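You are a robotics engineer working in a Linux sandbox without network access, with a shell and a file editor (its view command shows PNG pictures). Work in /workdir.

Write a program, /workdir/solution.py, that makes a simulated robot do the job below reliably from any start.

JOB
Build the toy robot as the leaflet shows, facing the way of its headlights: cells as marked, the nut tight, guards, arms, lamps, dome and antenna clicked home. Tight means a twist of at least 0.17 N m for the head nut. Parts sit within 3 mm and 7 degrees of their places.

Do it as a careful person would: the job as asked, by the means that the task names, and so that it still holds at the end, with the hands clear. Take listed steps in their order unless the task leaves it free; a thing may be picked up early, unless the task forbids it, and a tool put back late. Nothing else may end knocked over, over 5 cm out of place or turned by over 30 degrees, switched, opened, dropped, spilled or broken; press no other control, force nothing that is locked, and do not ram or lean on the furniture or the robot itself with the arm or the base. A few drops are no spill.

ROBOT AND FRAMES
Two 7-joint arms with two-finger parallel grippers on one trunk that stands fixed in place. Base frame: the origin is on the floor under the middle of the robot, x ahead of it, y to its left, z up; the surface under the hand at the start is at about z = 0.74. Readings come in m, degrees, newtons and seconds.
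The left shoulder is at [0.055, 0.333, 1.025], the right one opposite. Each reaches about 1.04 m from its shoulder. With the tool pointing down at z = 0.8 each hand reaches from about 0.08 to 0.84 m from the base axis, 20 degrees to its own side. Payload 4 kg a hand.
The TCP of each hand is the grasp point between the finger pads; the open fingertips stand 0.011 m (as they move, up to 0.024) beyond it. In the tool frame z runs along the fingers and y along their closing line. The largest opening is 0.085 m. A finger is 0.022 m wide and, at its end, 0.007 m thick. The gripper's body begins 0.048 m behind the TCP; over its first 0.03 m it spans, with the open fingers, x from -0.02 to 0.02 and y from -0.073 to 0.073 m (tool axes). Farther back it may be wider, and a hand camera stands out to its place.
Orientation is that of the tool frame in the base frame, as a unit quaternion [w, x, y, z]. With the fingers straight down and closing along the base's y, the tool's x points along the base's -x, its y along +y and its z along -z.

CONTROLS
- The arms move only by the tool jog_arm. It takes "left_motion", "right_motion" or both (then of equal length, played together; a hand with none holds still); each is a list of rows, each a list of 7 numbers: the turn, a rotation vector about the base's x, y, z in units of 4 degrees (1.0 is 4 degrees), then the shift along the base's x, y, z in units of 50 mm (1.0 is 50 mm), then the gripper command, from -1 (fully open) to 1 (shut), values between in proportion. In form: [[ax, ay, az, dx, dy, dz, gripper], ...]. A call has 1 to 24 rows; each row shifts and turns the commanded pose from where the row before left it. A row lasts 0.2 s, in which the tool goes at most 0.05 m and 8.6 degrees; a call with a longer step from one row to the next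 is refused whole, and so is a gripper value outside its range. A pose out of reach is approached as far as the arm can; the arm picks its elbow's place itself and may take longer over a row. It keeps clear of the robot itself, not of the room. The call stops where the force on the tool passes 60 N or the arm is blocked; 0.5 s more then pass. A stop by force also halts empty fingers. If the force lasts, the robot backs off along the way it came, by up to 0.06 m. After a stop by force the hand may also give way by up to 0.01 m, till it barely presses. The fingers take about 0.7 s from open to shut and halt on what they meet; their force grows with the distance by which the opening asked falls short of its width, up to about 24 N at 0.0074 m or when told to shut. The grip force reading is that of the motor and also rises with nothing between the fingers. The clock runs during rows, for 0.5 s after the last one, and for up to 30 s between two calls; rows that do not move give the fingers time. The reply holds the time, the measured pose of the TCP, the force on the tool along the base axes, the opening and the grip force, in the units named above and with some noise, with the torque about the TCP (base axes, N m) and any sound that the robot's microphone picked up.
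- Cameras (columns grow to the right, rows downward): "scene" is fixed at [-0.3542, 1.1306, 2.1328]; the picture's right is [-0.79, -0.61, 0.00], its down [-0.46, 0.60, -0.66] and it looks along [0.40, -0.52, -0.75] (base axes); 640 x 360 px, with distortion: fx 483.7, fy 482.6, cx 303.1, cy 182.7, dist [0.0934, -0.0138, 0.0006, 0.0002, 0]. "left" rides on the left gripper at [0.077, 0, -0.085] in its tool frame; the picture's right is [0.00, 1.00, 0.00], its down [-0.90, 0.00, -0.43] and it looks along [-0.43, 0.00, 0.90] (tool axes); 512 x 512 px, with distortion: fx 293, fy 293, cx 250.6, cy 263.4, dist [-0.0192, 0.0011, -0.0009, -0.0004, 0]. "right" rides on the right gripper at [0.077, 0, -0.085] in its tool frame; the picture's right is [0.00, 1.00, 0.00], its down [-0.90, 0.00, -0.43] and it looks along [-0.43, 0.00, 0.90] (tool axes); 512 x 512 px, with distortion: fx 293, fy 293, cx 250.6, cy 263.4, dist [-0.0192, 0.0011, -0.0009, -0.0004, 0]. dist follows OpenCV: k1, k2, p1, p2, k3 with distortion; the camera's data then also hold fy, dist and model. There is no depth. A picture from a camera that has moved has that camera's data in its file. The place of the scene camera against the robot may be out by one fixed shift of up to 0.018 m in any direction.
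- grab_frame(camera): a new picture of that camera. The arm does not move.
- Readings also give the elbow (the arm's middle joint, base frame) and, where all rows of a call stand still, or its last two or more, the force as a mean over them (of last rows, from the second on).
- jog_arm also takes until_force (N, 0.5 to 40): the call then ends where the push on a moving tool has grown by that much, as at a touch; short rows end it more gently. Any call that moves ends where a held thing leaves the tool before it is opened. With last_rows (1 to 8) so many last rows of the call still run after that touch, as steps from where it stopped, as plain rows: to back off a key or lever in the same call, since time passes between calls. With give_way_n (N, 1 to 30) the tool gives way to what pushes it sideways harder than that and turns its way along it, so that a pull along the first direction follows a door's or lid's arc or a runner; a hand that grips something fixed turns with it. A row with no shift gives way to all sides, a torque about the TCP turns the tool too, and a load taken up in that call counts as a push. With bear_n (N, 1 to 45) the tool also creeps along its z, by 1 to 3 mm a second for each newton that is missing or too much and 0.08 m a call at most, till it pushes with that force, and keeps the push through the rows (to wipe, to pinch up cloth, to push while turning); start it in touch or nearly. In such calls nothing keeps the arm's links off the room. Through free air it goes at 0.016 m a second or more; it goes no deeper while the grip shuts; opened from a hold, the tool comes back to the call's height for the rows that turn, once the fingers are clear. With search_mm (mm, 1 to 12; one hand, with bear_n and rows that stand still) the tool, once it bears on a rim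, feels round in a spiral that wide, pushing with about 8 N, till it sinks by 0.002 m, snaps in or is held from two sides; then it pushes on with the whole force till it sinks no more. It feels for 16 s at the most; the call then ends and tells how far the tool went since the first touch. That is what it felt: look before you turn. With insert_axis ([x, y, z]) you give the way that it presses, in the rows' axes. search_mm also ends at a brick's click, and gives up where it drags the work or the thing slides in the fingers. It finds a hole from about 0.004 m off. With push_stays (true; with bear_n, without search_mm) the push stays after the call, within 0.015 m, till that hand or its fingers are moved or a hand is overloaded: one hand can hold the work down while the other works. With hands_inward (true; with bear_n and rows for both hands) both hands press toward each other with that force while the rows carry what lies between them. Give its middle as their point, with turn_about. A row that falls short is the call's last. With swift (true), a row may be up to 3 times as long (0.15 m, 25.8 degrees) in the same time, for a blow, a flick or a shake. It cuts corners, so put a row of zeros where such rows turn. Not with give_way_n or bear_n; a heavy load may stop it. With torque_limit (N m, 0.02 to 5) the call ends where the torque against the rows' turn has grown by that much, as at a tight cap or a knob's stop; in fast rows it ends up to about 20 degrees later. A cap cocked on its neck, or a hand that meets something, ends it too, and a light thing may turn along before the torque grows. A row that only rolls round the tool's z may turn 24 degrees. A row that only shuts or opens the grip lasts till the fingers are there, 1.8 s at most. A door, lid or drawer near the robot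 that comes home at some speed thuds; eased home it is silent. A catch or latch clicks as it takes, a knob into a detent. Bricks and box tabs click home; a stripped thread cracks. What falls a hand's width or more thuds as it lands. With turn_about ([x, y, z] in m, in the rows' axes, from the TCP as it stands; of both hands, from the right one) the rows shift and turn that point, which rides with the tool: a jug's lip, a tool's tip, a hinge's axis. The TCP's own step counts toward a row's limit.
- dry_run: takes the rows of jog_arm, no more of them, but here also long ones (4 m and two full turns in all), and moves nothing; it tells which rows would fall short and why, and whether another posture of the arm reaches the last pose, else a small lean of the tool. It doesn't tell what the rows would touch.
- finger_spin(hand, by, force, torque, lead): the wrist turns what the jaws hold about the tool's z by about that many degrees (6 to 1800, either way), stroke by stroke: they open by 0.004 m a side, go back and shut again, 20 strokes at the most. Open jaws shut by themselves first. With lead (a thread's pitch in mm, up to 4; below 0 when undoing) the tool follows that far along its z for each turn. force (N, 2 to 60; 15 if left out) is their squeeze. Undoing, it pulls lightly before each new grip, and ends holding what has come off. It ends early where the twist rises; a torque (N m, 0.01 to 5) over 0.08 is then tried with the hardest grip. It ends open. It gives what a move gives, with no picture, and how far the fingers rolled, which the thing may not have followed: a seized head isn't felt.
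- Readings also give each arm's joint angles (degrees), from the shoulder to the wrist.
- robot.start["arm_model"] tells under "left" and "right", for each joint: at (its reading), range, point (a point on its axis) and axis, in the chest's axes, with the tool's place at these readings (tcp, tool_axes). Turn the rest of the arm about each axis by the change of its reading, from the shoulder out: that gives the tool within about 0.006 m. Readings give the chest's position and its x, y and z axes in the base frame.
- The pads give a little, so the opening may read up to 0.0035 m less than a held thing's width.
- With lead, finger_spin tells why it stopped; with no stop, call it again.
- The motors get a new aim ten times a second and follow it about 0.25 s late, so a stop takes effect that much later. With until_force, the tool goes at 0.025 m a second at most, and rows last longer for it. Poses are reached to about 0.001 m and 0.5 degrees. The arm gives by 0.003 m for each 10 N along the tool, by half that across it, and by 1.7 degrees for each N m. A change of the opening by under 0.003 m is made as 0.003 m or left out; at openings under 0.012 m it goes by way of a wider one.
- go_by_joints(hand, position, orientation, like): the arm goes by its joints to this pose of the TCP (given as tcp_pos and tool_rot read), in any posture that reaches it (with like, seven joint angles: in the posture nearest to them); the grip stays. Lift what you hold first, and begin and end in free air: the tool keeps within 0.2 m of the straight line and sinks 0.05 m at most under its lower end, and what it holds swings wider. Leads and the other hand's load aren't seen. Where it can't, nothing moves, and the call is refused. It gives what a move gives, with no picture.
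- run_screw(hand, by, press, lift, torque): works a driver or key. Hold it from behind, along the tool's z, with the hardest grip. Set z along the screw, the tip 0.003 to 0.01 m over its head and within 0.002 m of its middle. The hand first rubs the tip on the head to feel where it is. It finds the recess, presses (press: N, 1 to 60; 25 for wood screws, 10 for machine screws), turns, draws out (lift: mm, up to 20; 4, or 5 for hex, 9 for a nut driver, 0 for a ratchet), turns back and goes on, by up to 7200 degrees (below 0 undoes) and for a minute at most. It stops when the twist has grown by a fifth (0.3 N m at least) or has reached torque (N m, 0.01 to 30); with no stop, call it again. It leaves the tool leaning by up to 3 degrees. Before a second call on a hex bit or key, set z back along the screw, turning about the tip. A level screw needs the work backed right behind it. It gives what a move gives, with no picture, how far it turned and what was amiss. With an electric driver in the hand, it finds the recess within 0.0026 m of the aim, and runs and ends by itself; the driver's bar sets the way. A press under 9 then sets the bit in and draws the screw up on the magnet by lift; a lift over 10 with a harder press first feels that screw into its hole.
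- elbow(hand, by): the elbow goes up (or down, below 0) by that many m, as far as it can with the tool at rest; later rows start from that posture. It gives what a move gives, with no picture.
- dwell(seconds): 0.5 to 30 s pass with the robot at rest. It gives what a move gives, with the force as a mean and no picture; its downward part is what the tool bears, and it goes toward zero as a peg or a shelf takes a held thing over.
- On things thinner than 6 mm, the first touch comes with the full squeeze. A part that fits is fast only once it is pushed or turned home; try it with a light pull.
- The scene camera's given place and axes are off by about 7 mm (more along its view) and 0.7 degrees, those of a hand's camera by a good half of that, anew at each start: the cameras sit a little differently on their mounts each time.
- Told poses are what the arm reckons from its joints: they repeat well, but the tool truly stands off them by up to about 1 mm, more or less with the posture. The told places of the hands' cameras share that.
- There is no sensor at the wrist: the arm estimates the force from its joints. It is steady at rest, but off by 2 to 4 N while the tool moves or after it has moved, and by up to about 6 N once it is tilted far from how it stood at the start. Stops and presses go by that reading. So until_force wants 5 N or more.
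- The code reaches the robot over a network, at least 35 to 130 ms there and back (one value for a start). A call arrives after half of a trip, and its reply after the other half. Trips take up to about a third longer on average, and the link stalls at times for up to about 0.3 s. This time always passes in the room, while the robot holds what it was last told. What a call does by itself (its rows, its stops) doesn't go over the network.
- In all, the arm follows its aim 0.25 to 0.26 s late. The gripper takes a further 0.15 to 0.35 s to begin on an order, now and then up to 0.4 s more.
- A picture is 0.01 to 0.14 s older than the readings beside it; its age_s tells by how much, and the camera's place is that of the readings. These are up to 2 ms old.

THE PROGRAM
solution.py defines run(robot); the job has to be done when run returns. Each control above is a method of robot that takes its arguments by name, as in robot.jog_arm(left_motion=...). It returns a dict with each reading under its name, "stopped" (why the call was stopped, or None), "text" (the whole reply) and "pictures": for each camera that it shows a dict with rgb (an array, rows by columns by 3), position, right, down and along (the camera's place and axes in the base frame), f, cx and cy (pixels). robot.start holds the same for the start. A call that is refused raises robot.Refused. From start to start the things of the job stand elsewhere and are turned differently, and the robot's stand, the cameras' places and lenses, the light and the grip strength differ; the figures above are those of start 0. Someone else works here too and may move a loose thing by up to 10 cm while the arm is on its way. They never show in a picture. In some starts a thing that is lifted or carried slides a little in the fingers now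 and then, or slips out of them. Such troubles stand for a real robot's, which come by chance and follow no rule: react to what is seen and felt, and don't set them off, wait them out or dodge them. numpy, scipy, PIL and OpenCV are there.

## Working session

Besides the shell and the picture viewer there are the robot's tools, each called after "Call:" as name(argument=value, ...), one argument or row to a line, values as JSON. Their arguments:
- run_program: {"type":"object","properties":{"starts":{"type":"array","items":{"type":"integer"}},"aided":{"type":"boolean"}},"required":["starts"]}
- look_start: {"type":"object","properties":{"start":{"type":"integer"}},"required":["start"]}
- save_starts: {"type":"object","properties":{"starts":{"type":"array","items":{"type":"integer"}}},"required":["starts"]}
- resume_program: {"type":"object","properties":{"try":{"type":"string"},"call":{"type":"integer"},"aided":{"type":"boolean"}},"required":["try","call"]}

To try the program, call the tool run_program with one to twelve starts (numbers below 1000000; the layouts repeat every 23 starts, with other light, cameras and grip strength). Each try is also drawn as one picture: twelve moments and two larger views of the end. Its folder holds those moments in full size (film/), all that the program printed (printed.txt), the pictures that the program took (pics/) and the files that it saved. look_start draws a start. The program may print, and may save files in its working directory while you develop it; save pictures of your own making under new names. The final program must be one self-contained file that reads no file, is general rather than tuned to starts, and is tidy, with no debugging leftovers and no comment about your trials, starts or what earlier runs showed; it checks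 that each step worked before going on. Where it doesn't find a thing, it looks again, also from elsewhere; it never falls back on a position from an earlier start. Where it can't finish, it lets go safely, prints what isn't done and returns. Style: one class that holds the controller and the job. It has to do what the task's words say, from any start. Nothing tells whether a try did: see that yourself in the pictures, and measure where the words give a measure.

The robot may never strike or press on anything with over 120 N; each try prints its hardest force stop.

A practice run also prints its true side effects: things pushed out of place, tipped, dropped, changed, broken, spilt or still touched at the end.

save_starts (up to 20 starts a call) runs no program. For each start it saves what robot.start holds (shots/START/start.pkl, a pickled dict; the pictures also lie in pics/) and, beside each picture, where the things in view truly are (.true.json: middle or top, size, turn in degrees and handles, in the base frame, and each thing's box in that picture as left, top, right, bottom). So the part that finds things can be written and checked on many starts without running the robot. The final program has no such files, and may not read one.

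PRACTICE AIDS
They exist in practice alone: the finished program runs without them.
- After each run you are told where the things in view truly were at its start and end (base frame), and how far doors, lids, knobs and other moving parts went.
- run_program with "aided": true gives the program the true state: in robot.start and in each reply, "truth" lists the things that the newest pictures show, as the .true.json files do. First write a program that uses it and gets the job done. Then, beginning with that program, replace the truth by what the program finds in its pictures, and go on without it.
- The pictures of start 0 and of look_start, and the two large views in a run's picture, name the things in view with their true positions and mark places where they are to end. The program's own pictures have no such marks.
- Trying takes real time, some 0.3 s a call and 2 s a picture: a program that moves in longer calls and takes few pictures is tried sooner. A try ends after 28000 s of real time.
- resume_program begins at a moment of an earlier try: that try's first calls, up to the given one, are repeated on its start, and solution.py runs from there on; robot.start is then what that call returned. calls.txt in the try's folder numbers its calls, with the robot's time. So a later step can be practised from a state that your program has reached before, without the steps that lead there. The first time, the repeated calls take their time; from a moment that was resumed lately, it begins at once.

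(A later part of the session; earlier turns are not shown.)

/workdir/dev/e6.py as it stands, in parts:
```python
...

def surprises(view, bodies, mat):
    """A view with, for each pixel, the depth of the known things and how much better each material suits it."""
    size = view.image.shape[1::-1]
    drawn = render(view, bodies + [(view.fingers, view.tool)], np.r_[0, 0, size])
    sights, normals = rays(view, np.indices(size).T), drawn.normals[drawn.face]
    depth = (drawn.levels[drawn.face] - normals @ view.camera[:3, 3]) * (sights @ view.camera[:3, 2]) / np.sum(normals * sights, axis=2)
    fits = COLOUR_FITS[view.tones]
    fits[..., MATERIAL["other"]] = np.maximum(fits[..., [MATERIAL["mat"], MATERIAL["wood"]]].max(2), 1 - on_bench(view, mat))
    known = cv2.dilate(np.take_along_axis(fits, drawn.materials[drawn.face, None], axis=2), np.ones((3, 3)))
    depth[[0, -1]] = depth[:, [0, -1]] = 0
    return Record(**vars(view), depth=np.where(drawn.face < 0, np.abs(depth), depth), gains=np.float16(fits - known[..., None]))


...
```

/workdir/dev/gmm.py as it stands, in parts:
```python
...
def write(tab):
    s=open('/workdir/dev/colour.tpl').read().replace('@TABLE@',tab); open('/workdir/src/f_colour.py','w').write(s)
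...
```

```bash
cd /workdir; mkdir -p old/perched; cp src/h_find.py src/c_mesh.py old/perched/; cp old/src_019/c_mesh.py src/c_mesh.py; python - <<'E'
s=open('src/h_find.py').read()
i=s.index('\n\ndef surprises')
open('src/h_find.py','w').write(s[:i])
E
tail -5 src/h_find.py; cd dev; python build.py dbg.py; python lint.py | tail -6; cat dbg.py
```

```text
            found.merit -= 0.5 * np.exp(-found.score / 100) * (kind.name == "panel")  # the bare mat has its colour, too
            best = max(best, found, key=lambda found: found.merit)
        if best.merit > 0.85 or best.merit > 0.6 and kind.name in HOMES and best.T[2, 2] > 0.9:
            break
    return best
unused globals ['kind_of', 'rolled', 'run']
classes ['ToyBuilder']
unused method __init__
fields never read ['box', 'step']
self attrs never set []
longest line 145 lines 2363

import pickle, time, sys, traceback, os, glob
np.set_printoptions(precision=2, suppress=True, linewidth=200)
cv2.setNumThreads(1)
LOG = open('log.txt', 'w', buffering=1)
def say(*a): print(*a, file=LOG)
B = None; CAP = 2700
FAULTS = [('panel', .25)] + [(n, .1) for n in ('left arm', 'right claw', 'green lamp', 'dome', 'antenna', 'backpack', 'nut')]
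LAST = {}; WRONG = 0
def _spy(name):
    plain = globals()[name]
    def logged(*a, **k):
        f = plain(*a, **k); LAST.setdefault(name, []).append(Record(**{q: v for q, v in vars(f).items() if q != 'views'})); del LAST[name][:-30]
        return f
    globals()[name] = logged
for _n in ('fit', 'identify', 'on_seat', 'best_press', 'search', 'judged', 'in_fingers'): _spy(_n)
def d6(A, Bb, frame=None):
    d = offset(A, Bb); R = np.eye(3) if frame is None else frame[:3, :3]
    return '[%.1f %.1f %.1f | %.1f %.1f %.1f]' % (*(d[:3] @ R * 1000), *np.degrees(d[3:] @ R))
class Spy:
    def __init__(self, robot): self.real, self.start, self.Refused, self.n, self.hand = robot, robot.start, robot.Refused, 0, 'left'
    def __getattr__(me, name):
        def f(**k):
            try: r = getattr(me.real, name)(**k)
            except me.Refused as e: say('      REFUSED', name, e); raise
            me.n += 1; t = r['text']
            if r.get('time', 0) > CAP: raise TimeoutError('cap')
            if name == 'grab_frame': return r
            extra = [l for l in t.split('\n') if not any(l.startswith(k) for k in ('time', 'left_', 'right_', 'chest', 'truth', 'left joints', 'right joints', 'stopped in'))]
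            if name != 'dwell': me.hand = k.get('hand') or ('left' if 'left_motion' in k else 'right')
            h = me.hand
            if r['stopped'] or name not in ('jog_arm', 'dwell', 'elbow') or 'bear_n' in k or 'heard' in t or 'leant' in t:
                st = (r['stopped'] or '').replace('the force on the tool changed by as much as was asked; the commanded pose now lies on the row\'s line, as far along as the tool got', 'touch').replace('stopped in ', '')
                say('      #%d t=%.0f %s %s %s F=%s z=%.1f w=%.1f | %s' % (me.n, r['time'], name, {q: v for q, v in k.items() if 'motion' not in q and q != 'insert_axis'}, st, np.array(r[h + '_contact_force']), r[h + '_tcp_pos'][2] * 1000, r[h + '_grip_width'] * 1000, ' '.join(extra)[:400]))
            return r
        return f
class Pick(pickle.Pickler):
    def persistent_id(self, o):
        if isinstance(o, Record):
            for n, k in KINDS.items():
                if o is k: return 'K' + n
            if o is LEAFLET: return 'L'
            if o is STANDS: return 'S'
            if o is LEAFLET_FOOT: return 'F'
            if hasattr(o, 'image'): return 'V'
class Unpick(pickle.Unpickler):
    def persistent_load(self, i): return KINDS[i[1:]] if i[0] == 'K' else {'L': LEAFLET, 'S': STANDS, 'F': LEAFLET_FOOT, 'V': None}[i]
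class Dbg(ToyBuilder):
    cur = 'survey'; nv = 0; resumed = None
    def look(self, hand):
        v = super().look(hand); self.nv += 1; v.n = self.nv; v.width = self.width(hand)
        cv2.imwrite('v%03d.png' % v.n, v.image[:, :, ::-1]); self.keep(v, 'look', self.held)
        return v
    def keep(self, v, tag, focus):
        if not hasattr(v, 'n'): return
        parts = [(p.kind.name, p.T, p is focus) for p in self.parts if p.T is not None]
        for f in glob.glob('v%03d_look.pkl' % v.n): os.remove(f)
        pickle.dump(dict(tag=self.cur + ' ' + tag, camera=v.camera, tool=v.tool, told=v.told, focal=v.focal, centre=v.centre, white=v.white, hand=v.hand, hold0=getattr(v, 'hold0', None), width=v.width, parts=parts, toy={k: p.T for k, p in self.toy.items()}, fixtures=[self.leaflet[0][1], self.mat] if self.leaflet else [], truth=self.state.get('truth')), open('v%03d_%s.pkl' % (v.n, tag), 'wb'))
    def recover(self, part):
        say('    RECOVER', part.kind.name, part.last); super().recover(part); say('    recovered', part.T[:3, 3], 'merit %.2f' % LAST['search'][-1].merit if LAST.get('search') else '')
    def travel(self, hand, goal, opening=0.085):
        r = super().travel(hand, goal, opening)
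        if not r: say('    TRAVEL FAILED', hand, goal[:3, 3], d6(goal, self.tool(hand)), self.joints(hand), postures(hand, goal))
        return r
    faults = None; armed = 0
    def jog(self, hand, poses):
        if self.armed and self.held and self.held.hand == hand:
            if len(poses) < self.armed: self.armed -= len(poses)
            else:
                k, self.armed = self.armed, 0; super().jog(hand, poses[:k])
                say('  INJECTED DROP z=%.0f' % (self.tool(hand)[2, 3] * 1000)); self.grip(hand, self.held.width + 0.012); self.call('dwell', seconds=0.5); self.grip(hand, 0); poses = poses[k:]
        return super().jog(hand, poses)
    def survey(self):
        if self.resumed: return
        self.rng = np.random.default_rng(int(self.state['pictures']['left']['rgb'][::7, ::7].sum()))
        self.faults = [n for n, p in FAULTS if self.rng.random() < p] if self.state.get('truth') else []; say('faults', self.faults)
        super().survey(); say('survey t=%.0f cpu=%.0f' % (self.state['time'], time.process_time()), 'base', self.toy['base'].T[:2, 3], round(heading(self.toy['base'].T)), 'missing', [p.kind.name for p in self.parts if p.T is None], 'unsure', [p.kind.name for p in self.parts if not p.plain])
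    def persist(self, step):
        if self.resumed:
            if step.label != self.resumed: return True
            self.resumed = None; super().persist(step); raise TimeoutError('test done')
        return super().persist(step)
    def untangle(self, hand, room, loads):
        say('    UNTANGLE', hand, self.joints(hand), self.tool(hand)[:3, 3]); super().untangle(hand, room, loads); say('    untangled', self.joints(hand), self.tool(hand)[:3, 3])
    def drag(self, part):
        say('    DRAG', part.kind.name, part.T[:3, 3]); super().drag(part)
    def mount(self, step):
        with open('state_%04d.pkl' % self.robot.n, 'wb') as f: Pick(f).dump({k: v for k, v in vars(self).items() if k not in ('robot', 'setbacks', 'state')} | dict(clock=self.state['time'], tcp=self.state['left_tcp_pos'], joints0={h: self.joints(h) for h in HANDS}, ncalls=self.robot.n))
        try: r = super().mount(step)
        except Exception as e:
            say('  !! SETBACK', repr(e), [f.name for f in traceback.extract_tb(e.__traceback__)][2:]); raise
        if not r: say('  !! AGAIN')
        return r
    def take(self, part, move):
        a, b = move.start @ move.hold, move.goal @ move.hold
        say('  take %s%s %s cost %.1f lean %.0f/%.0f open %.0f at %s up %.0f->%.0f tip %s' % (part.kind.name, ' TO HAND' * hasattr(move, 'onward'), move.hand, move.cost, angle(a[:3, 2], -UP), angle(b[:3, 2], -UP), move.opening * 1000, part.T[:3, 3], angle(move.start[:3, 2], UP), angle(move.goal[:3, 2], UP), (moved(move.hold, finger_tip(move.width) * UP) * 1000).round()))
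        super().take(part, move); say('  taken w=%.1f/%.1f' % (self.width(move.hand) * 1000, move.width * 1000))
        if self.faults and self.cur in self.faults: self.faults.remove(self.cur); self.armed = int(self.rng.integers(*((8, 22) if self.cur == 'panel' else (2, 16))))
    def set_down(self, goal):
        say('  SET DOWN', self.held.kind.name, goal[:3, 3]); super().set_down(goal)
    def study(self, part):
        if not part.plain: say('    study', part.kind.name)
        super().study(part)
    def inspect(self, part, view):
        T = part.T; LAST.pop('identify', 0)
        try: super().inspect(part, view)
        finally:
            i = LAST['identify']
            say('    v%d inspect' % view.n, part.T is not None and d6(part.T, T), 'm=%.2f' % i[0].merit, 'lead', ' '.join('%.1f' % f.lead for f in i), 'plain' if part.plain else 'UNSURE', 'ALONE' if len(i) > 1 and len(part.views) == 1 else ''); self.keep(view, 'inspect', part)
    def regard_held(self, view, doubt=False):
        part = self.held; h = part.hold; c = shift(part.kind.shape.centre); view.hold0 = h
        try: super().regard_held(view, doubt)
        finally:
            f = LAST['in_fingers'][-1]
            say('    v%d held %s m=%.2f n=%d' % (view.n, d6(inverse(part.hold) @ c, inverse(h) @ c), f.merit, f.seen)); self.keep(view, 'held', part)
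    def track(self, view, parent):
        T = self.toy['base'].T; P = inverse(T) @ parent.T; LAST['judged'] = []
        try: super().track(view, parent)
        except RuntimeError: say('    v%d toy LOST' % view.n); raise
        T2 = self.toy['base'].T; F = LAST['judged']
        say('    v%d toy %s m=%.2f' % (view.n, d6(T2, T, T), F[0].merit), ('parent %s m=%.2f' % (d6(inverse(T2) @ parent.T, P), LAST['fit'][-1].match)) if parent is not self.toy['base'] else '')
        if self.held: self.keep(view, 'held', self.held)
    def lower(self, step, peck):
        super().lower(step, peck); say('  lowered to %.1f' % (self.height(step) * 1000), 'peck', peck * 1000, 'F', np.array(self.state[self.held.hand + '_contact_force']))
    def press(self, step, part):
        say('  PRESS'); r = super().press(step, part); p = LAST['best_press'][-1]; say('  pressed', part.fast, p.hand, 'cost %.1f lean %.0f' % (p.cost, angle(p.tool[:3, 2], -UP))); return r
    def retake(self, step, part):
        say('  RETAKE'); return super().retake(step, part)
    def measure(self, step, views):
        f = super().measure(step, views); part = self.toy[step.label]; seat = nearest_alike(part.kind, self.toy[step.parent].T @ step.seat, f.T)
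        if self.cur != 'review' or f.merit < .7 or not f.home:
            say('  v%d CHECK %s home=%s fast=%s %s m=%.2f lead %.1f ev %.0f' % (views[-1].n, step.label, f.home, part.fast, d6(f.T, seat, self.toy['base'].T), f.merit, f.lead, f.evidence))
        if self.cur != 'review': T = part.T; part.T = f.T; self.keep(views[-1], 'check', part); part.T = T
        return f
    def review(self):
        self.cur = 'review'; say('== review  #%d t=%.0f' % (self.robot.n, self.state['time'])); r = super().review()
        say('  REVIEW', [s.label for s in r]); return r

def run(robot):
    global B, WRONG
    B = Dbg(Spy(robot))
    if robot.start['time'] > 1:
        best = None
        for f in sorted(glob.glob('/workdir/runs/*/state_*.pkl')):
            try: d = Unpick(open(f, 'rb')).load()
            except Exception: continue
            miss = sum(np.abs(d['joints0'][h] - B.joints(h)).sum() for h in HANDS) + abs(d['clock'] - robot.start['time']) / 50
            if best is None or miss < best[0]: best = miss, f, d
        say('resumed from', best[:2]); vars(B).update(best[2]); B.resumed = B.cur; B.robot.n = B.ncalls
        for p in B.parts: p.views = []
        B.faults, B.armed = [], 0
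    try: left = B.build(); print('LEFT', left)
    except Exception as e: say(traceback.format_exc()); print('EXC', B.cur, repr(e))
    print('t=%.0f cpu=%.0f' % (B.state['time'], time.process_time())); say('== end t=%.0f' % B.state['time'])
```

```bash
cd /workdir; sed -n 1,360p src/j_job.py
```

```text
# ---------------------------------------------------------------- the controller and the job

SURVEY = [("left", (0.45, 0.52), 100), ("right", (0.45, -0.26), -90), ("right", (0.45, -0.02), -90), ("left", (0.45, 0.27), 90)]
SECOND_SURVEY = [("left", (0.36, 0.38), 180), ("left", (0.62, 0.38), -60), ("right", (0.36, -0.12), 180), ("right", (0.62, -0.14), 60)]
# Where to feel for a seat: along the camera's line of sight, across it, and turned.
PECKS = np.array([(0, 0, 0), (0, 0, 0), (1, 0, 1), (-1, 0, -1), (2, 0, 0), (-2, 0, 0), (0, 1, -1), (0, -1, 1), (1, 1, 0),
                  (-1, -1, 0)]) * (1.1 * MM, 0.9 * MM, 0.015)
PUSHES = (24, 32, 40)
NUT_PITCH, NUT_TORQUE = 1.0, 0.25
TRIES = 12


@functools.lru_cache(8)
def finger_mesh(tenths):
    return mesh(finger_pieces(tenths * 0.1 * MM), 20)


class ToyBuilder:
    """Finds the parts with the hand cameras and fits them in the leaflet's order, checking each one.

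    A setback raises RuntimeError; the step is then taken up again from what is seen."""

    def __init__(self, robot):
        self.robot, self.state, self.setbacks = robot, robot.start, (RuntimeError, ValueError, robot.Refused)
        self.orders = dict.fromkeys(HANDS, -1.0)
        self.mounts = dict.fromkeys(HANDS, MOUNT)
        self.biases = {hand: np.zeros(3) for hand in HANDS}
        self.misreadings = {hand: [] for hand in HANDS}
        self.whites = dict.fromkeys(HANDS, np.full(3, 128.0))
        self.mat, self.leaflet, self.barred = shift(0.48, 0.06, MAT_TOP), [], []
        self.parts = [Record(kind=kind, T=None, last=None, home=None, plain=False, shunned=[], views=[], fast=False)
                      for kind in KINDS.values() for _ in range(kind.count)]
        self.toy, self.held, self.clicked = {"base": self.parts[0]}, None, False

    # ------------------------------------------------------------ moving

    def call(self, control, **arguments):
        """Works a control; tells whether it ran to its end."""
        self.state = getattr(self.robot, control)(**arguments)
        self.clicked |= any(sound in self.state["text"].partition("heard:")[2] for sound in ("snap", "click"))
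        if self.held and self.width(self.held.hand) < 0.5 * self.held.width:
            part, self.held = self.held, None
            part.T, part.last = None, (self.tool(part.hand) @ inverse(part.hold))[:3, 3]
            raise RuntimeError("the %s slipped out of the fingers" % part.kind.name)
        stopped = self.state["stopped"]
        if stopped and self.held and control != "dwell":
            self.call("dwell", seconds=0.5)
        return not stopped

    def reading(self, hand):
        w, *xyz = self.state[hand + "_tool_rot"]
        return pose(self.state[hand + "_tcp_pos"], Rotation.from_quat([*xyz, w]).as_matrix())

    def tool(self, hand):
        return shift(self.biases[hand] + np.mean(self.misreadings[hand], axis=0)) @ self.reading(hand)

    def joints(self, hand):
        return np.array(self.state[hand + "_joint angles"], float)

    def width(self, hand):
        return self.state[hand + "_grip_width"]

    def play(self, hand, steps, **options):
        """Plays steps (a shift and a rotation vector each) as rows; tells whether nothing stopped the hand."""
        rows = []
        for step in np.reshape(steps, (-1, 6)):
            count = 1 + int(max(np.linalg.norm(step[:3]) / 0.049, np.degrees(np.linalg.norm(step[3:])) / 8.5))
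            rows += [[*np.degrees(step[3:]) / 4 / count, *step[:3] / 0.05 / count, self.orders[hand]]] * count
        return all(self.call("jog_arm", **{hand + "_motion": rows[k:k + 24]}, **options) for k in range(0, len(rows), 24))

    def jog(self, hand, poses):
        return self.play(hand, list(map(offset, poses, [self.tool(hand), *poses])))

    def glide(self, hand, goal, stride=0.01):
        return self.jog(hand, between(self.tool(hand), goal, stride))

    def creep(self, hand, goal, stride=0.005, force=8):
        """A straight, slow move that ends at a touch."""
        count = 1 + int(max(np.divide(apart(goal, self.tool(hand)), (stride, 4))))
        return self.play(hand, [offset(goal, self.tool(hand)) / count] * count, until_force=force)

    def settle(self, hand, goal):
        """Takes out what the arm is still off its goal."""
        for _ in range(3):
            if np.any(np.greater(apart(goal, self.tool(hand)), (0.3 * MM, 0.3))):
                self.glide(hand, goal, 0.005)

    def push(self, hand, force, wobble=0.0):
        """Bears down on what is under the hand, circling a little if that brings no click."""
        self.play(hand, np.zeros((10, 6)), bear_n=force, insert_axis=[0, 0, -1])
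        if wobble and not self.clicked:
            ring = np.r_[np.zeros((1, 2)), circle(wobble, 8), np.zeros((1, 2))]
            self.play(hand, np.c_[np.diff(ring, axis=0), np.zeros((9, 4))], bear_n=force, insert_axis=[0, 0, -1])

    def order(self, hand, opening):
        self.orders[hand] = float(np.clip(1 - 2 * opening / 0.085, -1, 1))

    def grip(self, hand, opening):
        self.order(hand, opening)
        self.play(hand, np.zeros(6))

    def back_off(self, hand, distance):
        """Draws the open fingers off what is between them, as far as the arm reaches well."""
        ways = [backed_off(self.tool(hand), share * distance) for share in (1, 0.8, 0.6, 0.4)]
        self.glide(hand, ways[np.argmax(np.r_[postures(hand, ways[:-1])[:, 3] > 14, True])], 0.008)

    def raise_elbow(self, hand):
        if abs(swivel(hand, self.joints(hand))) > 12:
            self.call("elbow", hand=hand, by=0.3)

    def untangle(self, hand, room, loads):
        """Takes a hand out into the open and up, and from there its arm into the usual posture, by its joints."""
        for _, tool in exits(room, hand, self.tool(hand), *loads[:2])[:1]:
            self.glide(hand, tool, 0.014)
        self.glide(hand, shift(max(1.09 - self.tool(hand)[2, 3], 0) * UP) @ self.tool(hand), 0.02)
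        if self.tool(hand)[2, 3] > 1.0:
            goal = pose((0.42, 0.07 + 0.22 * SIDE[hand], 1.15), downward(180))
            with contextlib.suppress(self.robot.Refused):
                self.call("go_by_joints", hand=hand, position=goal[:3, 3].tolist(), like=postures(hand, goal)[0].tolist(),
                          orientation=np.roll(Rotation.from_matrix(goal[:3, :3]).as_quat(), 1).tolist())

    def travel(self, hand, goal, opening=0.085):
        """Goes to a pose in free air, round what stands between; tells whether it got there. An empty hand takes on
        the opening on its way."""
        self.raise_elbow(hand)
        holding = self.held and self.held.hand == hand
        widths = self.width(hand), self.width(hand) if holding else opening
        loads = [hand_points(widths[0]), hand_points(*widths), hand_points(widths[1])]
        if holding:
            loads = [np.r_[points, moved(inverse(self.held.hold), self.held.kind.shape.cloud[::7])] for points in loads]
        room, astray = self.room(self.held, parked=False), np.abs(self.joints(hand) - postures(hand, self.tool(hand))).max()
        plan = lambda: route(room, hand, self.joints(hand), self.tool(hand), goal, loads)
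        legs = None if astray > 120 else plan()
        if not legs and astray > 25:
            self.untangle(hand, room, loads)
            legs = plan()
        for k, leg in enumerate(legs or ()):
            if k == 1 and not holding:
                self.order(hand, opening)
            if k > 1:
                self.raise_elbow(hand)
            if apart(leg[-1], self.tool(hand))[0] > 0.5 * MM or len(leg) > 1 or k == 1:
                if not self.jog(hand, leg) or apart(leg[-1], self.tool(hand))[0] > 0.02:
                    return False
        return bool(legs) and np.all(np.less(apart(goal, self.tool(hand)), (8 * MM, 5)))

    def parked(self, hand):
        return apart(self.tool(hand), PARKS[hand])[0] < 0.01

    def park(self, hand):
        return any(self.parked(hand) or self.travel(hand, PARKS[hand]) for _ in range(3))

    def reach(self, hand, goal, opening=0.085):
        """Parks the other hand and takes this one to a pose from which it sets to work."""
        if not (self.park(OTHER[hand]) and self.travel(hand, relaxed(hand, goal), opening)):
            self.barred.append((hand, goal[:2, 3]))
            raise RuntimeError("the %s hand found no way" % hand)

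    # ------------------------------------------------------------ seeing

    def bodies(self, *but):
        parts = [part for part in self.parts if part.T is not None and not any(part is other for other in but)]
        return self.leaflet + [(STANDS, self.mat)] + [(part.kind.shape, part.T) for part in parts]

    def loose(self, kind):
        return [p for p in self.parts if p.kind is kind and not any(p is other for other in self.toy.values())]

    def room(self, *but, parked=True):
        joints = {hand: postures(hand, PARKS[hand]) if parked else self.joints(hand) for hand in HANDS}
        floor = MAT_TOP + (0.27 if self.toy["base"].T is None else 0.06)
        return room_round(self.mat, self.bodies(*but), joints, floor=floor, barred=self.barred, laden=bool(self.held))

    def view_of(self, hand, picture):
        matrix = np.array([[picture["f"], 0, picture["cx"]], [0, picture["fy"], picture["cy"]], [0, 0, 1]])
        warp = cv2.initUndistortRectifyMap(matrix, np.array(picture["dist"]), None, matrix, picture["rgb"].shape[1::-1], cv2.CV_32FC1)
        axes = Rotation.from_matrix(np.transpose([picture[k] for k in ("right", "down", "along")])).as_matrix()
        told = pose(picture["position"], axes) @ inverse(MOUNT)
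        self.misreadings[hand].append(told[:3, 3] - self.reading(hand)[:3, 3])
        tool = shift(self.biases[hand]) @ told
        view = Record(image=cv2.remap(picture["rgb"], *warp, cv2.INTER_CUBIC, borderMode=cv2.BORDER_REPLICATE),
                      focal=matrix.diagonal()[:2], centre=matrix[:2, 2], hand=hand, told=told, tool=tool,
                      camera=tool @ self.mounts[hand], fingers=finger_mesh(round(self.width(hand) / MM * 10)),
                      white=self.whites[hand], slack=0.4 * MM, play=np.zeros(7))
        view.tones = colour_index(view, view.image).astype(np.int32)
        return view

    def look(self, hand):
        self.call("dwell", seconds=0.5)
        return self.view_of(hand, self.robot.grab_frame(camera=hand)["pictures"][hand])

    def look_at(self, point, distance, directions, hands=HANDS):
        """A list with a view of the point, along one of the directions if possible; empty if no hand gets there."""
        room = self.room()
        options = [(cost + 0.5 * (not self.parked(OTHER[hand])), hand, tool)
                   for hand in hands for tool, cost in zip(*viewpoints(room, hand, point, distance, directions))]
        for cost, hand, tool in sorted(options, key=lambda option: option[0])[:4]:
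            if np.isfinite(cost) and self.park(OTHER[hand]) and self.travel(hand, tool):
                return [self.look(hand)]
        return []

    def look_round(self, places):
        """Views of the bench from above."""
        views = []
        for hand, (x, y), yaw in places:
            if abs(y - self.tool(OTHER[hand])[1, 3]) < 0.35:
                self.park(OTHER[hand])
            if self.travel(hand, pose((x, y, 1.06), downward(yaw))):
                views.append(self.look(hand))
        return views

    def whiten(self, views):
        for hand in HANDS:
            self.whites[hand] = whiteness([view for view in views if view.hand == hand])
        for view in views:
            view.white = self.whites[view.hand]
            view.tones = colour_index(view, view.image).astype(np.int32)

    def survey(self):
        """Calibrates the cameras and finds the mat, the leaflet and all the parts."""
        views = [self.view_of(hand, self.state["pictures"][hand]) for hand in HANDS] + self.look_round(SURVEY)
        self.whiten(views)
        self.mounts, self.biases = calibrate(views, [], (28, 20, 12, 6, 3))
        self.mat = find_mat(views).T
        self.leaflet = list(itertools.product((LEAFLET, LEAFLET_FOOT), [find_leaflet(views, self.mat).T]))
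        base = self.toy["base"]
        if not self.find(base, views, SIDES[:1]) and not self.find(base, views + self.look_round(SECOND_SURVEY), SIDES[:1]):
            raise RuntimeError("the base was not found")
        for hand, yaw, descent in (("left", 60, 72), ("left", 5, 55), ("right", -5, 55), ("right", -60, 72)):
            views += self.look_at(moved(base.T, (0, 0, 0.05)), 0.34, slope(yaw, descent), [hand])
        self.whiten(views)
        mark = Record(shape=base.kind.shape, T=levelled(base.T), prior=certainty((0.02, 0.02, 1e-4), (0.02, 0.02, 5)))
        self.mounts, self.biases = calibrate(views, [mark], (8, 6, 4, 3, 2, 1.5))
        base.T, base.views = mark.T, views
        self.mat = fit(MAT, self.mat, certainty((0.01, 0.01, 1e-4), (0.02, 0.02, 2)), views, self.bodies(), (3, 2)).T
        missing = [part for part in self.parts[1:] if not self.find(part, views, part.kind.common)]
        if missing:
            views = views + self.look_round(SECOND_SURVEY)
        for part in missing:
            self.find(part, views, part.kind.sides)
        base.plain = twin_proof(base.kind, base.T, views, self.bodies(base)) > 2
        self.study(base)

    def find(self, part, views, sides):
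        """Searches views for a part; gives the merit of the find, or zero."""
        found = search(part.kind, views, self.bodies(part), self.mat, sides)
        part.T, part.plain, part.views = found.T if found.merit > 0.55 else None, found.lead > 1, views
        return found.merit * (part.T is not None)

    def recover(self, part):
        """Looks for a lost part: round the place where it was last, all over the bench, then behind the toy."""
        near = lambda point, yaws: sum((self.look_at(np.r_[point[:2], MAT_TOP], 0.33, slope(yaw, 66)) for yaw in yaws), [])
        views, foot = [], self.toy["base"].T[:3, 3]
        spots = [home[:3, 3] for home in stand_of(part.kind, self.mat)] if part.last is None else [part.last]
        for more in (lambda: sum((near(spot, (-70, 70)) for spot in spots), []), lambda: self.look_round(SURVEY),
                     lambda: self.look_round(SECOND_SURVEY), lambda: near(foot + (0.09, 0, 0), (-110, 110))):
            views = views + more()
            if views and self.find(part, views, part.kind.sides) > 0.8:
                break
        if part.T is None:
            raise RuntimeError("the %s was not found" % part.kind.name)

    def inspect(self, part, view):
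        """Refines a loose part's pose with a close view; earlier views count as long as that one bears them out."""
        kind, others = part.kind, self.bodies(part)
        middle = moved(part.T, kind.shape.middle)
        views = [view] + sorted(part.views, key=lambda old: np.linalg.norm(old.camera[:3, 3] - middle))[:5]
        for old in views[1:]:
            old.slack = 1.5 * MM
        mark_free(views, others, self.mat)
        found = borne = identify(kind, middle, [view], others, self.mat, kind.sides, [part.T])
        if part.views:
            joint = identify(kind, middle, views, others, self.mat, kind.sides, [part.T, found.T])
            rival = judged(kind.shape, joint.T, joint.information, [view], others, (2, 1.5))
            found, borne, views = (joint, rival, views) if lead_of(found, [rival]) < 1.5 else (found, found, [view])
        if borne.merit < (0.5 if borne.score > 0 else 0.7):
            part.T, part.last = None, middle
            raise RuntimeError("the %s is not where it was" % kind.name)
        part.plain = found.lead > 1 or part.plain and len(views) > 1 and difference(kind, found.T, part.T) < 30
        if kind.name == "panel" and found.T[2, 0] < -0.7:  # its back doesn't show which edge is its top
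            found.T, part.plain = min(found.T @ PANEL_TURNS, key=lambda T: apart(T, part.T)[1]), found.merit > 0.9
        part.T, part.views = nearest_alike(kind, found.T, part.T), views

    def study(self, part):
        """Looks at a loose part from more sides until it is plain which way it lies."""
        shape = part.kind.shape
        axis = part.T[:3, 0 if abs(part.T[2, 2]) > 0.7 else 2]
        for turns in (0, 90, 45) if part.kind.name in TWINS else (90, 0):
            if not part.plain:
                sights = [slope(bearing(axis) + turns + back, 50) for back in (0, 180)]
                for view in self.look_at(moved(part.T, shape.middle), 0.2 + shape.radius, sights):
                    self.inspect(part, view)

    def track(self, view, parent):
        """Brings the toy's pose, and that of one of its parts, into line with a view."""
        base, parts = self.toy["base"], list(self.toy.values())
        before, others, view.slack = base.T, self.bodies(*parts), 0.05 * MM
        whole = joined([(p.kind.shape, inverse(before) @ p.T) for p in parts])
        found = judged(whole, levelled(before), certainty((0.002, 0.002, 0.0007), (0.15, 0.15, 0.5)), [view], others, (6, 3, 2, 1.5))
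        if found.merit < 0.7:
            loose = certainty((0.006, 0.006, 0.0007), (0.15, 0.15, 4))
            other = max((judged(whole, levelled(before), loose, [view], others, (10, 6, 3, 2, 1.5), nudged(before, np.r_[xy, 0, 0, 0, yaw]))
                         for xy in circle(4 * MM, 4) for yaw in (-0.04, 0.04)), key=lambda found: found.score)
            found = other if lead_of(other, [found]) > 2 else found
        lost = found.merit < 0.35 and found.seen > 100
        if lost:
            self.glide(view.hand, shift(max(1.12 - view.tool[2, 3], 0) * UP) @ self.tool(view.hand))
            found = search(Record(**{**vars(base.kind), "shape": whole}), self.look_round(SURVEY), others, self.mat, SIDES[:1])
        if not lost or found.merit > 0.5:
            for part in parts:
                part.T = found.T @ inverse(before) @ part.T
        if lost:
            raise RuntimeError("the toy is not where it was")
        if parent is not base:
            found = fit(parent.kind.shape, parent.T, certainty(0.0005, (0.4, 0.4, 1.5)), [view], self.bodies(parent), (3, 2, 1.5))
            if found.match > 0.3:
                parent.T = found.T

    def regard_held(self, view, doubt=False):
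        """Measures how the part sits in the fingers; in doubt, it may have swung."""
        part, view.slack = self.held, 0.05 * MM
        found = in_fingers(part.kind.shape, part.hold, part.width, view, self.bodies(part), doubt)
        part.T = found.T if found.merit > 0.4 else view.tool @ inverse(part.hold)
        part.hold = inverse(part.T) @ view.tool
        if found.merit <= 0.4 and found.seen > 60:
            raise RuntimeError("the %s is not seen in the fingers" % part.kind.name)

    def measure(self, step, views):
        """Where the views show the part of a step, at or over its seat."""
        part = self.toy[step.label]
        seat = nearest_alike(step.kind, self.toy[step.parent].T @ step.seat, part.T)
        return on_seat(step.kind.shape, seat, step.depth, (3 + 1.5 * part.fast) * MM, views, self.bodies(part))

    def check(self, step, part, views):
        """Measures a part that was let go on the toy, with more looks if need be; tells whether it sits in its seat."""
        seat, found = self.toy[step.parent].T @ step.seat, Record(merit=0)
        for yaw in (None, 50, -50):
            if yaw is not None:
                middle = moved(seat, step.kind.shape.middle)
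                inward = (self.toy["base"].T[:3, 3] - middle)[:2]
                views = views + self.look_at(middle, 0.23, slope(yaw + bearing(inward) * (np.linalg.norm(inward) > 0.01), 45))
            if views:
                self.track(views[-1], self.toy[step.parent])
                found = self.measure(step, views)
                if found.merit > 0.6 and found.evidence > 40 and (found.lead > 1 or step.click and found.home):
                    break
        if found.merit < 0.4:
            del self.toy[step.label]
            part.T, part.last = None, seat[:3, 3]
            raise RuntimeError("the %s is not on the toy" % step.label)
        seat = nearest_alike(step.kind, self.toy[step.parent].T @ step.seat, part.T)
        part.T = fit(step.kind.shape, seat, certainty(0.0006, (0.5, 0.5, 2)), views, self.bodies(part), (3, 2, 1.5)).T if found.home else found.T
        return found.home and (found.lead > 1 or part.fast or not step.top)

    def review(self):
        """Looks the toy over; gives the steps whose outer parts are seen to be off their seats."""
        views, doubtful = [], []
        for yaw in (70, -70, 50, -50):
            for view in self.look_at(moved(self.toy["base"].T, (0, 0, 0.16)), 0.27, slope(yaw, 50)) if len(views) < 2 else ():
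```

```bash
cd /workdir; sed -n 361,720p src/j_job.py
```

```text
                with contextlib.suppress(RuntimeError):
                    self.track(view, self.toy["base"])
                    views.append(view)
        for step in STEPS:
            if step.click or step.parent != "base":
                found = self.measure(step, views)
                if found.evidence > 40 and (found.merit < 0.4 or found.lead > 1.5 and not found.home):
                    doubtful.append(step)
        return doubtful

    # ------------------------------------------------------------ handling

    def grasp(self, part, move):
        """Goes down on a part and shuts the fingers on it."""
        hand, tool = move.hand, part.T @ move.hold
        self.glide(hand, backed_off(tool, 0.045))
        self.creep(hand, tool)
        if apart(self.tool(hand), tool)[0] < 2.5 * MM:
            self.settle(hand, tool)
            self.grip(hand, 0)
            if -4 * MM < self.width(hand) - move.width < 3 * MM:
                part.hold, part.hand, part.width, part.fast = move.hold, hand, self.width(hand), False
                self.held, self.clicked = part, False
                return
            self.grip(hand, move.opening)
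        self.back_off(hand, 0.055)
        part.views = []
        raise RuntimeError("the fingers missed the %s" % part.kind.name)

    def take(self, part, move):
        """Picks a loose part up as planned."""
        hand, tool = move.hand, move.start @ move.hold
        part.T = move.start
        part.shunned.append((hand, tool))
        self.reach(hand, backed_off(tool, 0.055), move.opening)
        self.inspect(part, self.look(hand))
        if np.any(np.greater(apart(part.T, move.start), (5 * MM, 7))):
            part.shunned.pop()
            raise RuntimeError("the %s lies otherwise than planned" % part.kind.name)
        self.grasp(part, move)
        if part.home is None or part.kind.name not in HOMES:
            part.home = part.T
        self.glide(hand, shift(0.025 * UP) @ self.tool(hand), 0.006)

    def let_go(self):
        part, self.held = self.held, None
        part.T = self.tool(part.hand) @ inverse(part.hold)
        self.grip(part.hand, openings(part.width + 0.3 * MM)[1])
        self.back_off(part.hand, 0.045)

    def set_down(self, goal):
        """Leaves the held part on the mat."""
        part, hand, shape = self.held, self.held.hand, self.held.kind.shape
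        self.reach(hand, shift(0.03 * UP) @ goal @ part.hold)
        with contextlib.suppress(RuntimeError):
            self.regard_held(self.look(hand))
        self.settle(hand, shift(0.02 * UP) @ goal @ part.hold)
        self.creep(hand, goal @ part.hold)
        self.let_go()
        upright = aligning(goal[:3, :3] @ side_of(goal)[2, :3], UP) @ goal
        part.T, part.views = standing(shape, upright, np.r_[moved(goal, shape.middle)[:2], MAT_TOP]), []
        self.inspect(part, self.look(hand))

    def put_aside(self):
        """Frees the hand: its part goes back into its stand, or onto a free place of the mat."""
        part, room = self.held, self.room(self.held)
        choices = [landings(part.kind, SIDES, free_spot(room), lambda rest: 0.0), [(part.home[None], 0.0)]]
        for goals, fines in itertools.chain(*choices[::-1 if part.kind.name in HOMES else 1]):
            costs = station_costs(room, goals @ part.hold, part.width, openings(part.width)[1], 0.03)[HANDS.index(part.hand)] + fines
            if np.isfinite(costs.min()):
                return self.set_down(goals[np.argmin(costs)])
        raise RuntimeError("there is no place for the %s" % part.kind.name)

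    def drag(self, part):
        """Draws a part that the fingers can't get round a little way into the open, under their shut tips."""
        points = moved(part.T, part.kind.shape.cloud)
        top = points[np.argmax(points[:, 2] - 0.1 * np.linalg.norm((points - points.mean(0))[:, :2], axis=1))]
        plan, way = best_press(self.room(), shift(top)), way_out(self.room(part), self.mat, points)
        if np.isfinite(plan.cost):
            self.reach(plan.hand, shift(0.03 * UP) @ plan.tool, 0.0)
            self.creep(plan.hand, shift(-4 * MM * UP) @ plan.tool, 0.003)
            self.play(plan.hand, [np.r_[way / 7, 0, 0, 0]] * 7, bear_n=7, insert_axis=[0, 0, -1])
            self.glide(plan.hand, shift(0.04 * UP) @ self.tool(plan.hand), 0.006)
            part.T, part.last = None, top + way

    def best_fitting(self, step, part, room, T):
        """The best move from T to a step's seat; a panel that lies flat goes to the other hand, for an onward move."""
        direct = lambda T, hands: best_move(part, room, T, *seats(step, self.toy[step.parent].T), step.depth + 5 * MM, True, hands)
        if step.label != "panel" or T[2, 2] > 0.9:
            return direct(T, HANDS)
        moves = [best_move(part, room, T, meetings(taker), np.zeros(2), 0, False, [OTHER[taker]]) for taker in HANDS]
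        for move, taker in zip(moves, HANDS):
            if np.isfinite(move.cost):
                move.onward = direct(move.goal, [taker])
                move.cost = (move.cost + move.onward.cost) / 2
        return min(moves, key=lambda move: move.cost)

    def hand_over(self, move):
        """Passes the panel to the other hand, which first reads from its face which edge is its top; gives that hand's move."""
        part, giver, onward = self.held, move.hand, move.onward
        self.reach(giver, move.goal @ aligning(onward.hold[:3, 2], -UP) @ part.hold)
        self.regard_held(self.look(giver))
        if not self.travel(onward.hand, part.T @ onward.hold @ shift(-0.13 * UP), onward.opening):
            raise RuntimeError("the hands found no way to meet")
        view = self.look(onward.hand)
        fits = [judged(part.kind.shape, T, certainty(0.002, 2), [view], []) for T in part.T @ PANEL_TURNS]
        best = np.argmax([found.score for found in fits])
        if lead_of(fits[best], fits[:1]) > 1.5:
            part.hold = inverse(PANEL_TURNS[best]) @ part.hold
            raise RuntimeError("the panel is held by the wrong end")
        self.grasp(part, onward)
        self.grip(giver, move.opening)
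        self.glide(giver, self.tool(giver) @ shift(-0.12 * UP))
        return onward

    def fetch(self, step):
        """Takes a part for a step, by way of the mat if it can't go on the toy as it lies; gives the move."""
        for _ in range(4):
            plans = []
            for part in self.loose(step.kind):
                if part.T is None:
                    self.recover(part)
                self.study(part)
                plans.append((self.best_fitting(step, part, self.room(part), part.T), part))
            move, part = min(plans, key=lambda plan: plan[0].cost)
            detour, room = Record(cost=np.inf), self.room(part)
            if move.cost > 6.5:
                onward = lambda T: self.best_fitting(step, part, room, T).cost
                detour = best_stopover(part, room, free_spot(self.room()), side_of(step.seat), move.cost, onward)
            if np.isfinite(detour.cost):
                self.take(part, detour)
                part.shunned = []
                self.set_down(detour.goal)
            elif np.isfinite(move.cost):
                self.take(part, move)
                return self.hand_over(move) if hasattr(move, "onward") else move
            else:
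                self.drag(part)
                break
        raise RuntimeError("no hand can fit the %s as it lies" % step.label)

    def over(self, step, height, peck=(0, 0, 0)):
        """The tool pose that has the held part at a height over its seat, a peck (x, y, yaw) aside."""
        parent = self.toy[step.parent].T
        return nudged(parent @ self.held.seat, np.r_[parent[:3, :3] @ (*peck[:2], height), 0, 0, peck[2]]) @ self.held.hold

    def height(self, step):
        """How high the held part is over its seat."""
        return ((self.tool(self.held.hand) - self.over(step, 0)) @ inverse(self.held.hold))[2, 3]

    def aim_at(self, step, move):
        """Notes in which of its alike poses, and from how high, the held part is to go into its seat."""
        part, parent = self.held, self.toy[step.parent].T
        part.seat, part.planned = nearest_alike(step.kind, step.seat, inverse(parent) @ move.goal), move.hold
        part.drop = step.drops[np.argmin(np.abs(step.drops - (move.goal - parent @ step.seat)[2, 3]))]

    def align(self, step, doubt=False):
        """Measures the held part and the toy in one picture, and makes sure that the hand still has room at the seat."""
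        part, view = self.held, self.look(self.held.hand)
        self.regard_held(view, doubt)
        self.track(view, self.toy[step.parent])
        if np.any(np.greater(apart(part.hold, part.planned), (3 * MM, 4))):
            drops = step.drops[step.drops >= part.drop]
            tools = np.array([self.over(step, drop + 2 * MM) for drop in drops])
            drops = drops[np.isfinite(crowding(self.room(part), [(hand_points(part.width), (np.inf,))], tools))]
            if not len(drops):
                raise RuntimeError("the %s has shifted too far in the fingers" % part.kind.name)
            part.drop = drops[0]

    def lower(self, step, peck):
        """Lowers the held part till it is in its seat or meets something. An arm swings in the fingers instead of
        pushing back, so its entry is seen, not felt."""
        hand, drop = self.held.hand, self.held.drop
        floor, probe = drop or -1.5 * MM, (3.5 if step.swings else 6) * MM
        entered = max(min(self.height(step) - 2 * MM, step.depth) - probe, floor)
        for stage, (target, stride, force) in enumerate(((entered, 0.002, 6), (drop + 4 * MM, 0.005, 12), (floor, 0.002, 8))):
            if target < self.height(step) - 0.3 * MM:
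                self.creep(hand, self.over(step, target, peck), stride, force)
            if step.swings and stage == 0:
                self.align(step, doubt=True)
            if self.height(step) > target + 1.8 * MM:
                return

    def insert(self, step):
        """Lowers the held part into its seat, feeling round for the way if it meets a rim."""
        hand, height = self.held.hand, step.depth
        self.align(step)
        if step.gate.any():
            self.glide(hand, self.over(step, height + 5 * MM, step.gate))
        sight = (inverse(self.toy[step.parent].T) @ self.tool(hand) @ MOUNT)[:, 2]
        for peck in moved(turn(2, bearing(sight)), PECKS):
            self.settle(hand, self.over(step, height + 3 * MM))
            self.align(step)
            self.settle(hand, self.over(step, height + 2 * MM, peck))
            self.lower(step, peck)
            if self.height(step) < self.held.drop + step.proud:
                return
            height = self.height(step) if self.height(step) < step.depth - 8 * MM else step.depth
        raise RuntimeError("the %s did not go in" % step.label)

    def withdraw(self, step):
        """Draws the held part off its seat."""
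        rise = step.depth + 5 * MM - self.height(step)
        if rise > 0:
            self.glide(self.held.hand, shift(rise * UP) @ self.tool(self.held.hand), 0.006)
            aside = self.toy[step.parent].T[:3, :3] @ step.gate
            self.glide(self.held.hand, shift(aside + 5 * MM * UP) @ self.tool(self.held.hand))

    def tighten(self, step):
        """Starts the held nut on its thread and spins it till it is tight, with the finger tips kept off the head."""
        part, hand, lowest = self.held, self.held.hand, self.over(step, 3.5 * MM)[2, 3]
        strokes = int(np.clip((160 - SIDE[hand] * self.joints(hand)[6]) / 8, 1, 24))
        self.play(hand, [(0, 0, 0, 0, 0, -np.radians(8))] * strokes, bear_n=5, insert_axis=[0, 0, -1], torque_limit=0.15)
        self.held = None
        for _ in range(6):
            self.call("finger_spin", hand=hand, by=720, lead=NUT_PITCH, torque=NUT_TORQUE, force=20)
            part.fast = "torque asked" in str(self.state["stopped"])
            if part.fast or self.width(hand) < 0.8 * part.width:
                break
            if self.tool(hand)[2, 3] < lowest:
                self.order(hand, self.width(hand))
                self.glide(hand, shift((lowest - self.tool(hand)[2, 3]) * UP) @ self.tool(hand))
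        self.held = part

    def press(self, step, part):
        """Presses on a part with the shut fingers till it clicks, or has slid home; gives a list with a view of it."""
        parent, seen, rise = self.toy[step.parent], part.T, step.depth + 6 * MM
        part.T = nearest_alike(step.kind, parent.T @ step.seat, seen)
        plan, part.T = best_press(self.room(), part.T @ shift(step.top * UP)), seen
        if np.isinf(plan.cost):
            return []
        hand, on_parent, self.clicked = plan.hand, inverse(parent.T) @ plan.tool, False
        self.reach(hand, shift((rise + 0.02) * UP) @ plan.tool, 0.0)
        self.track(self.look(hand), parent)
        tool = parent.T @ on_parent
        over = lambda: self.tool(hand)[2, 3] - tool[2, 3]
        done = lambda: self.clicked if step.click else over() < 3 * MM
        self.settle(hand, shift(rise * UP) @ tool)
        self.creep(hand, shift(-2 * MM * UP) @ tool, 0.003)
        for force in PUSHES if step.click else (14,):
            if not done() and over() > -4 * MM:
                self.push(hand, force, 0.7 * MM)
        part.fast = done()
        self.glide(hand, shift(0.04 * UP) @ tool)
        return [self.look(hand)]

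    def retake(self, step, part):
        """Takes a part that sits askew off the toy again; gives the move that puts it back."""
        move = self.best_fitting(step, part, self.room(part), part.T)
        if np.isinf(move.cost):
            raise RuntimeError("no hand can take the %s again" % step.label)
        part.T = move.start
        self.reach(move.hand, backed_off(move.start @ move.hold, 0.055), move.opening)
        self.grasp(part, move)
        del self.toy[step.label]
        if step.label == "nut":
            self.held = None
            self.call("finger_spin", hand=move.hand, by=-1800, lead=-NUT_PITCH, force=25)
            self.grip(move.hand, 0)
            self.held = part
        self.aim_at(step, move)
        self.withdraw(step)
        return move

    def place(self, step, move):
        """Fits the held part and lets go of it; gives a list with a view of it."""
        part, hand = self.held, self.held.hand
        self.aim_at(step, move)
        part.shunned = [*part.shunned, (hand, move.goal @ move.hold)]
        hover = lambda: self.over(step, step.depth + HOVER + np.linalg.norm(step.gate), 2 * step.gate)
        self.park(OTHER[hand])
        if len(self.toy) == 1 and self.travel(hand, relaxed(hand, shift(0.18 * UP) @ hover())):
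            self.track(self.look(hand), self.toy["base"])  # the bare base is a loose thing, and may have been moved
        self.reach(hand, hover())
        try:
            self.insert(step)
            for k, force in enumerate(PUSHES[:2] if step.click and not step.swings else ()):
                if not self.clicked:
                    self.push(hand, force, 0.7 * MM * k)
        except RuntimeError:
            if self.held:
                self.withdraw(step)
            else:
                self.toy[step.label], part.T, part.fast = part, self.toy[step.parent].T @ part.seat, self.clicked and step.click
            raise
        part.fast = self.clicked and step.click
        if step.label == "nut":
            self.tighten(step)
        self.toy[step.label] = part
        self.let_go()
        return [self.look(hand)]

    def mount(self, step):
        """One go at a step, from whatever the last one left; tells whether its part is now seen to be home."""
        if self.held:
            self.put_aside()
        views = [] if step.label in self.toy else self.place(step, self.fetch(step))
        part = self.toy[step.label]
        seated = self.check(step, part, views)
        for _ in range(2):
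            if step.top and not (part.fast if step.click else seated):
                seated = self.check(step, part, self.press(step, part))
        if part.fast if step.click else seated and (part.fast or step.label != "nut"):
            return True
        self.place(step, self.retake(step, part))
        return False

    def persist(self, step):
        """Works at a step till it is done; tells whether it is."""
        self.barred = []
        for _ in range(TRIES):
            try:
                if self.mount(step):
                    return True
            except self.setbacks as setback:
                print("%s: %s" % (step.label, setback))
        return False

    def clear_away(self):
        """Sets down what is held and takes both hands away from the toy."""
        for _ in range(2):
            if self.held:
                with contextlib.suppress(*self.setbacks):
                    self.put_aside()
        if self.held:
            with contextlib.suppress(*self.setbacks):
                self.creep(self.held.hand, shift(-0.35 * UP) @ self.tool(self.held.hand))
                self.let_go()
        for hand in HANDS * 2:
            self.park(hand)

    def build(self):
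        """Does the job; gives the labels of the steps that are not done."""
        remaining = list(STEPS)
        try:
            self.survey()
            for again in (True, False):
                while remaining and self.persist(remaining[0]):
                    del remaining[0]
                if remaining:
                    break
                remaining = self.review() if again else []
        except self.setbacks as setback:
            print(setback)
        self.clear_away()
        return [step.label for step in remaining]


def run(robot):
    remaining = ToyBuilder(robot).build()
    print("Not done: " + ", ".join(remaining) if remaining else "The toy robot is built.")
```

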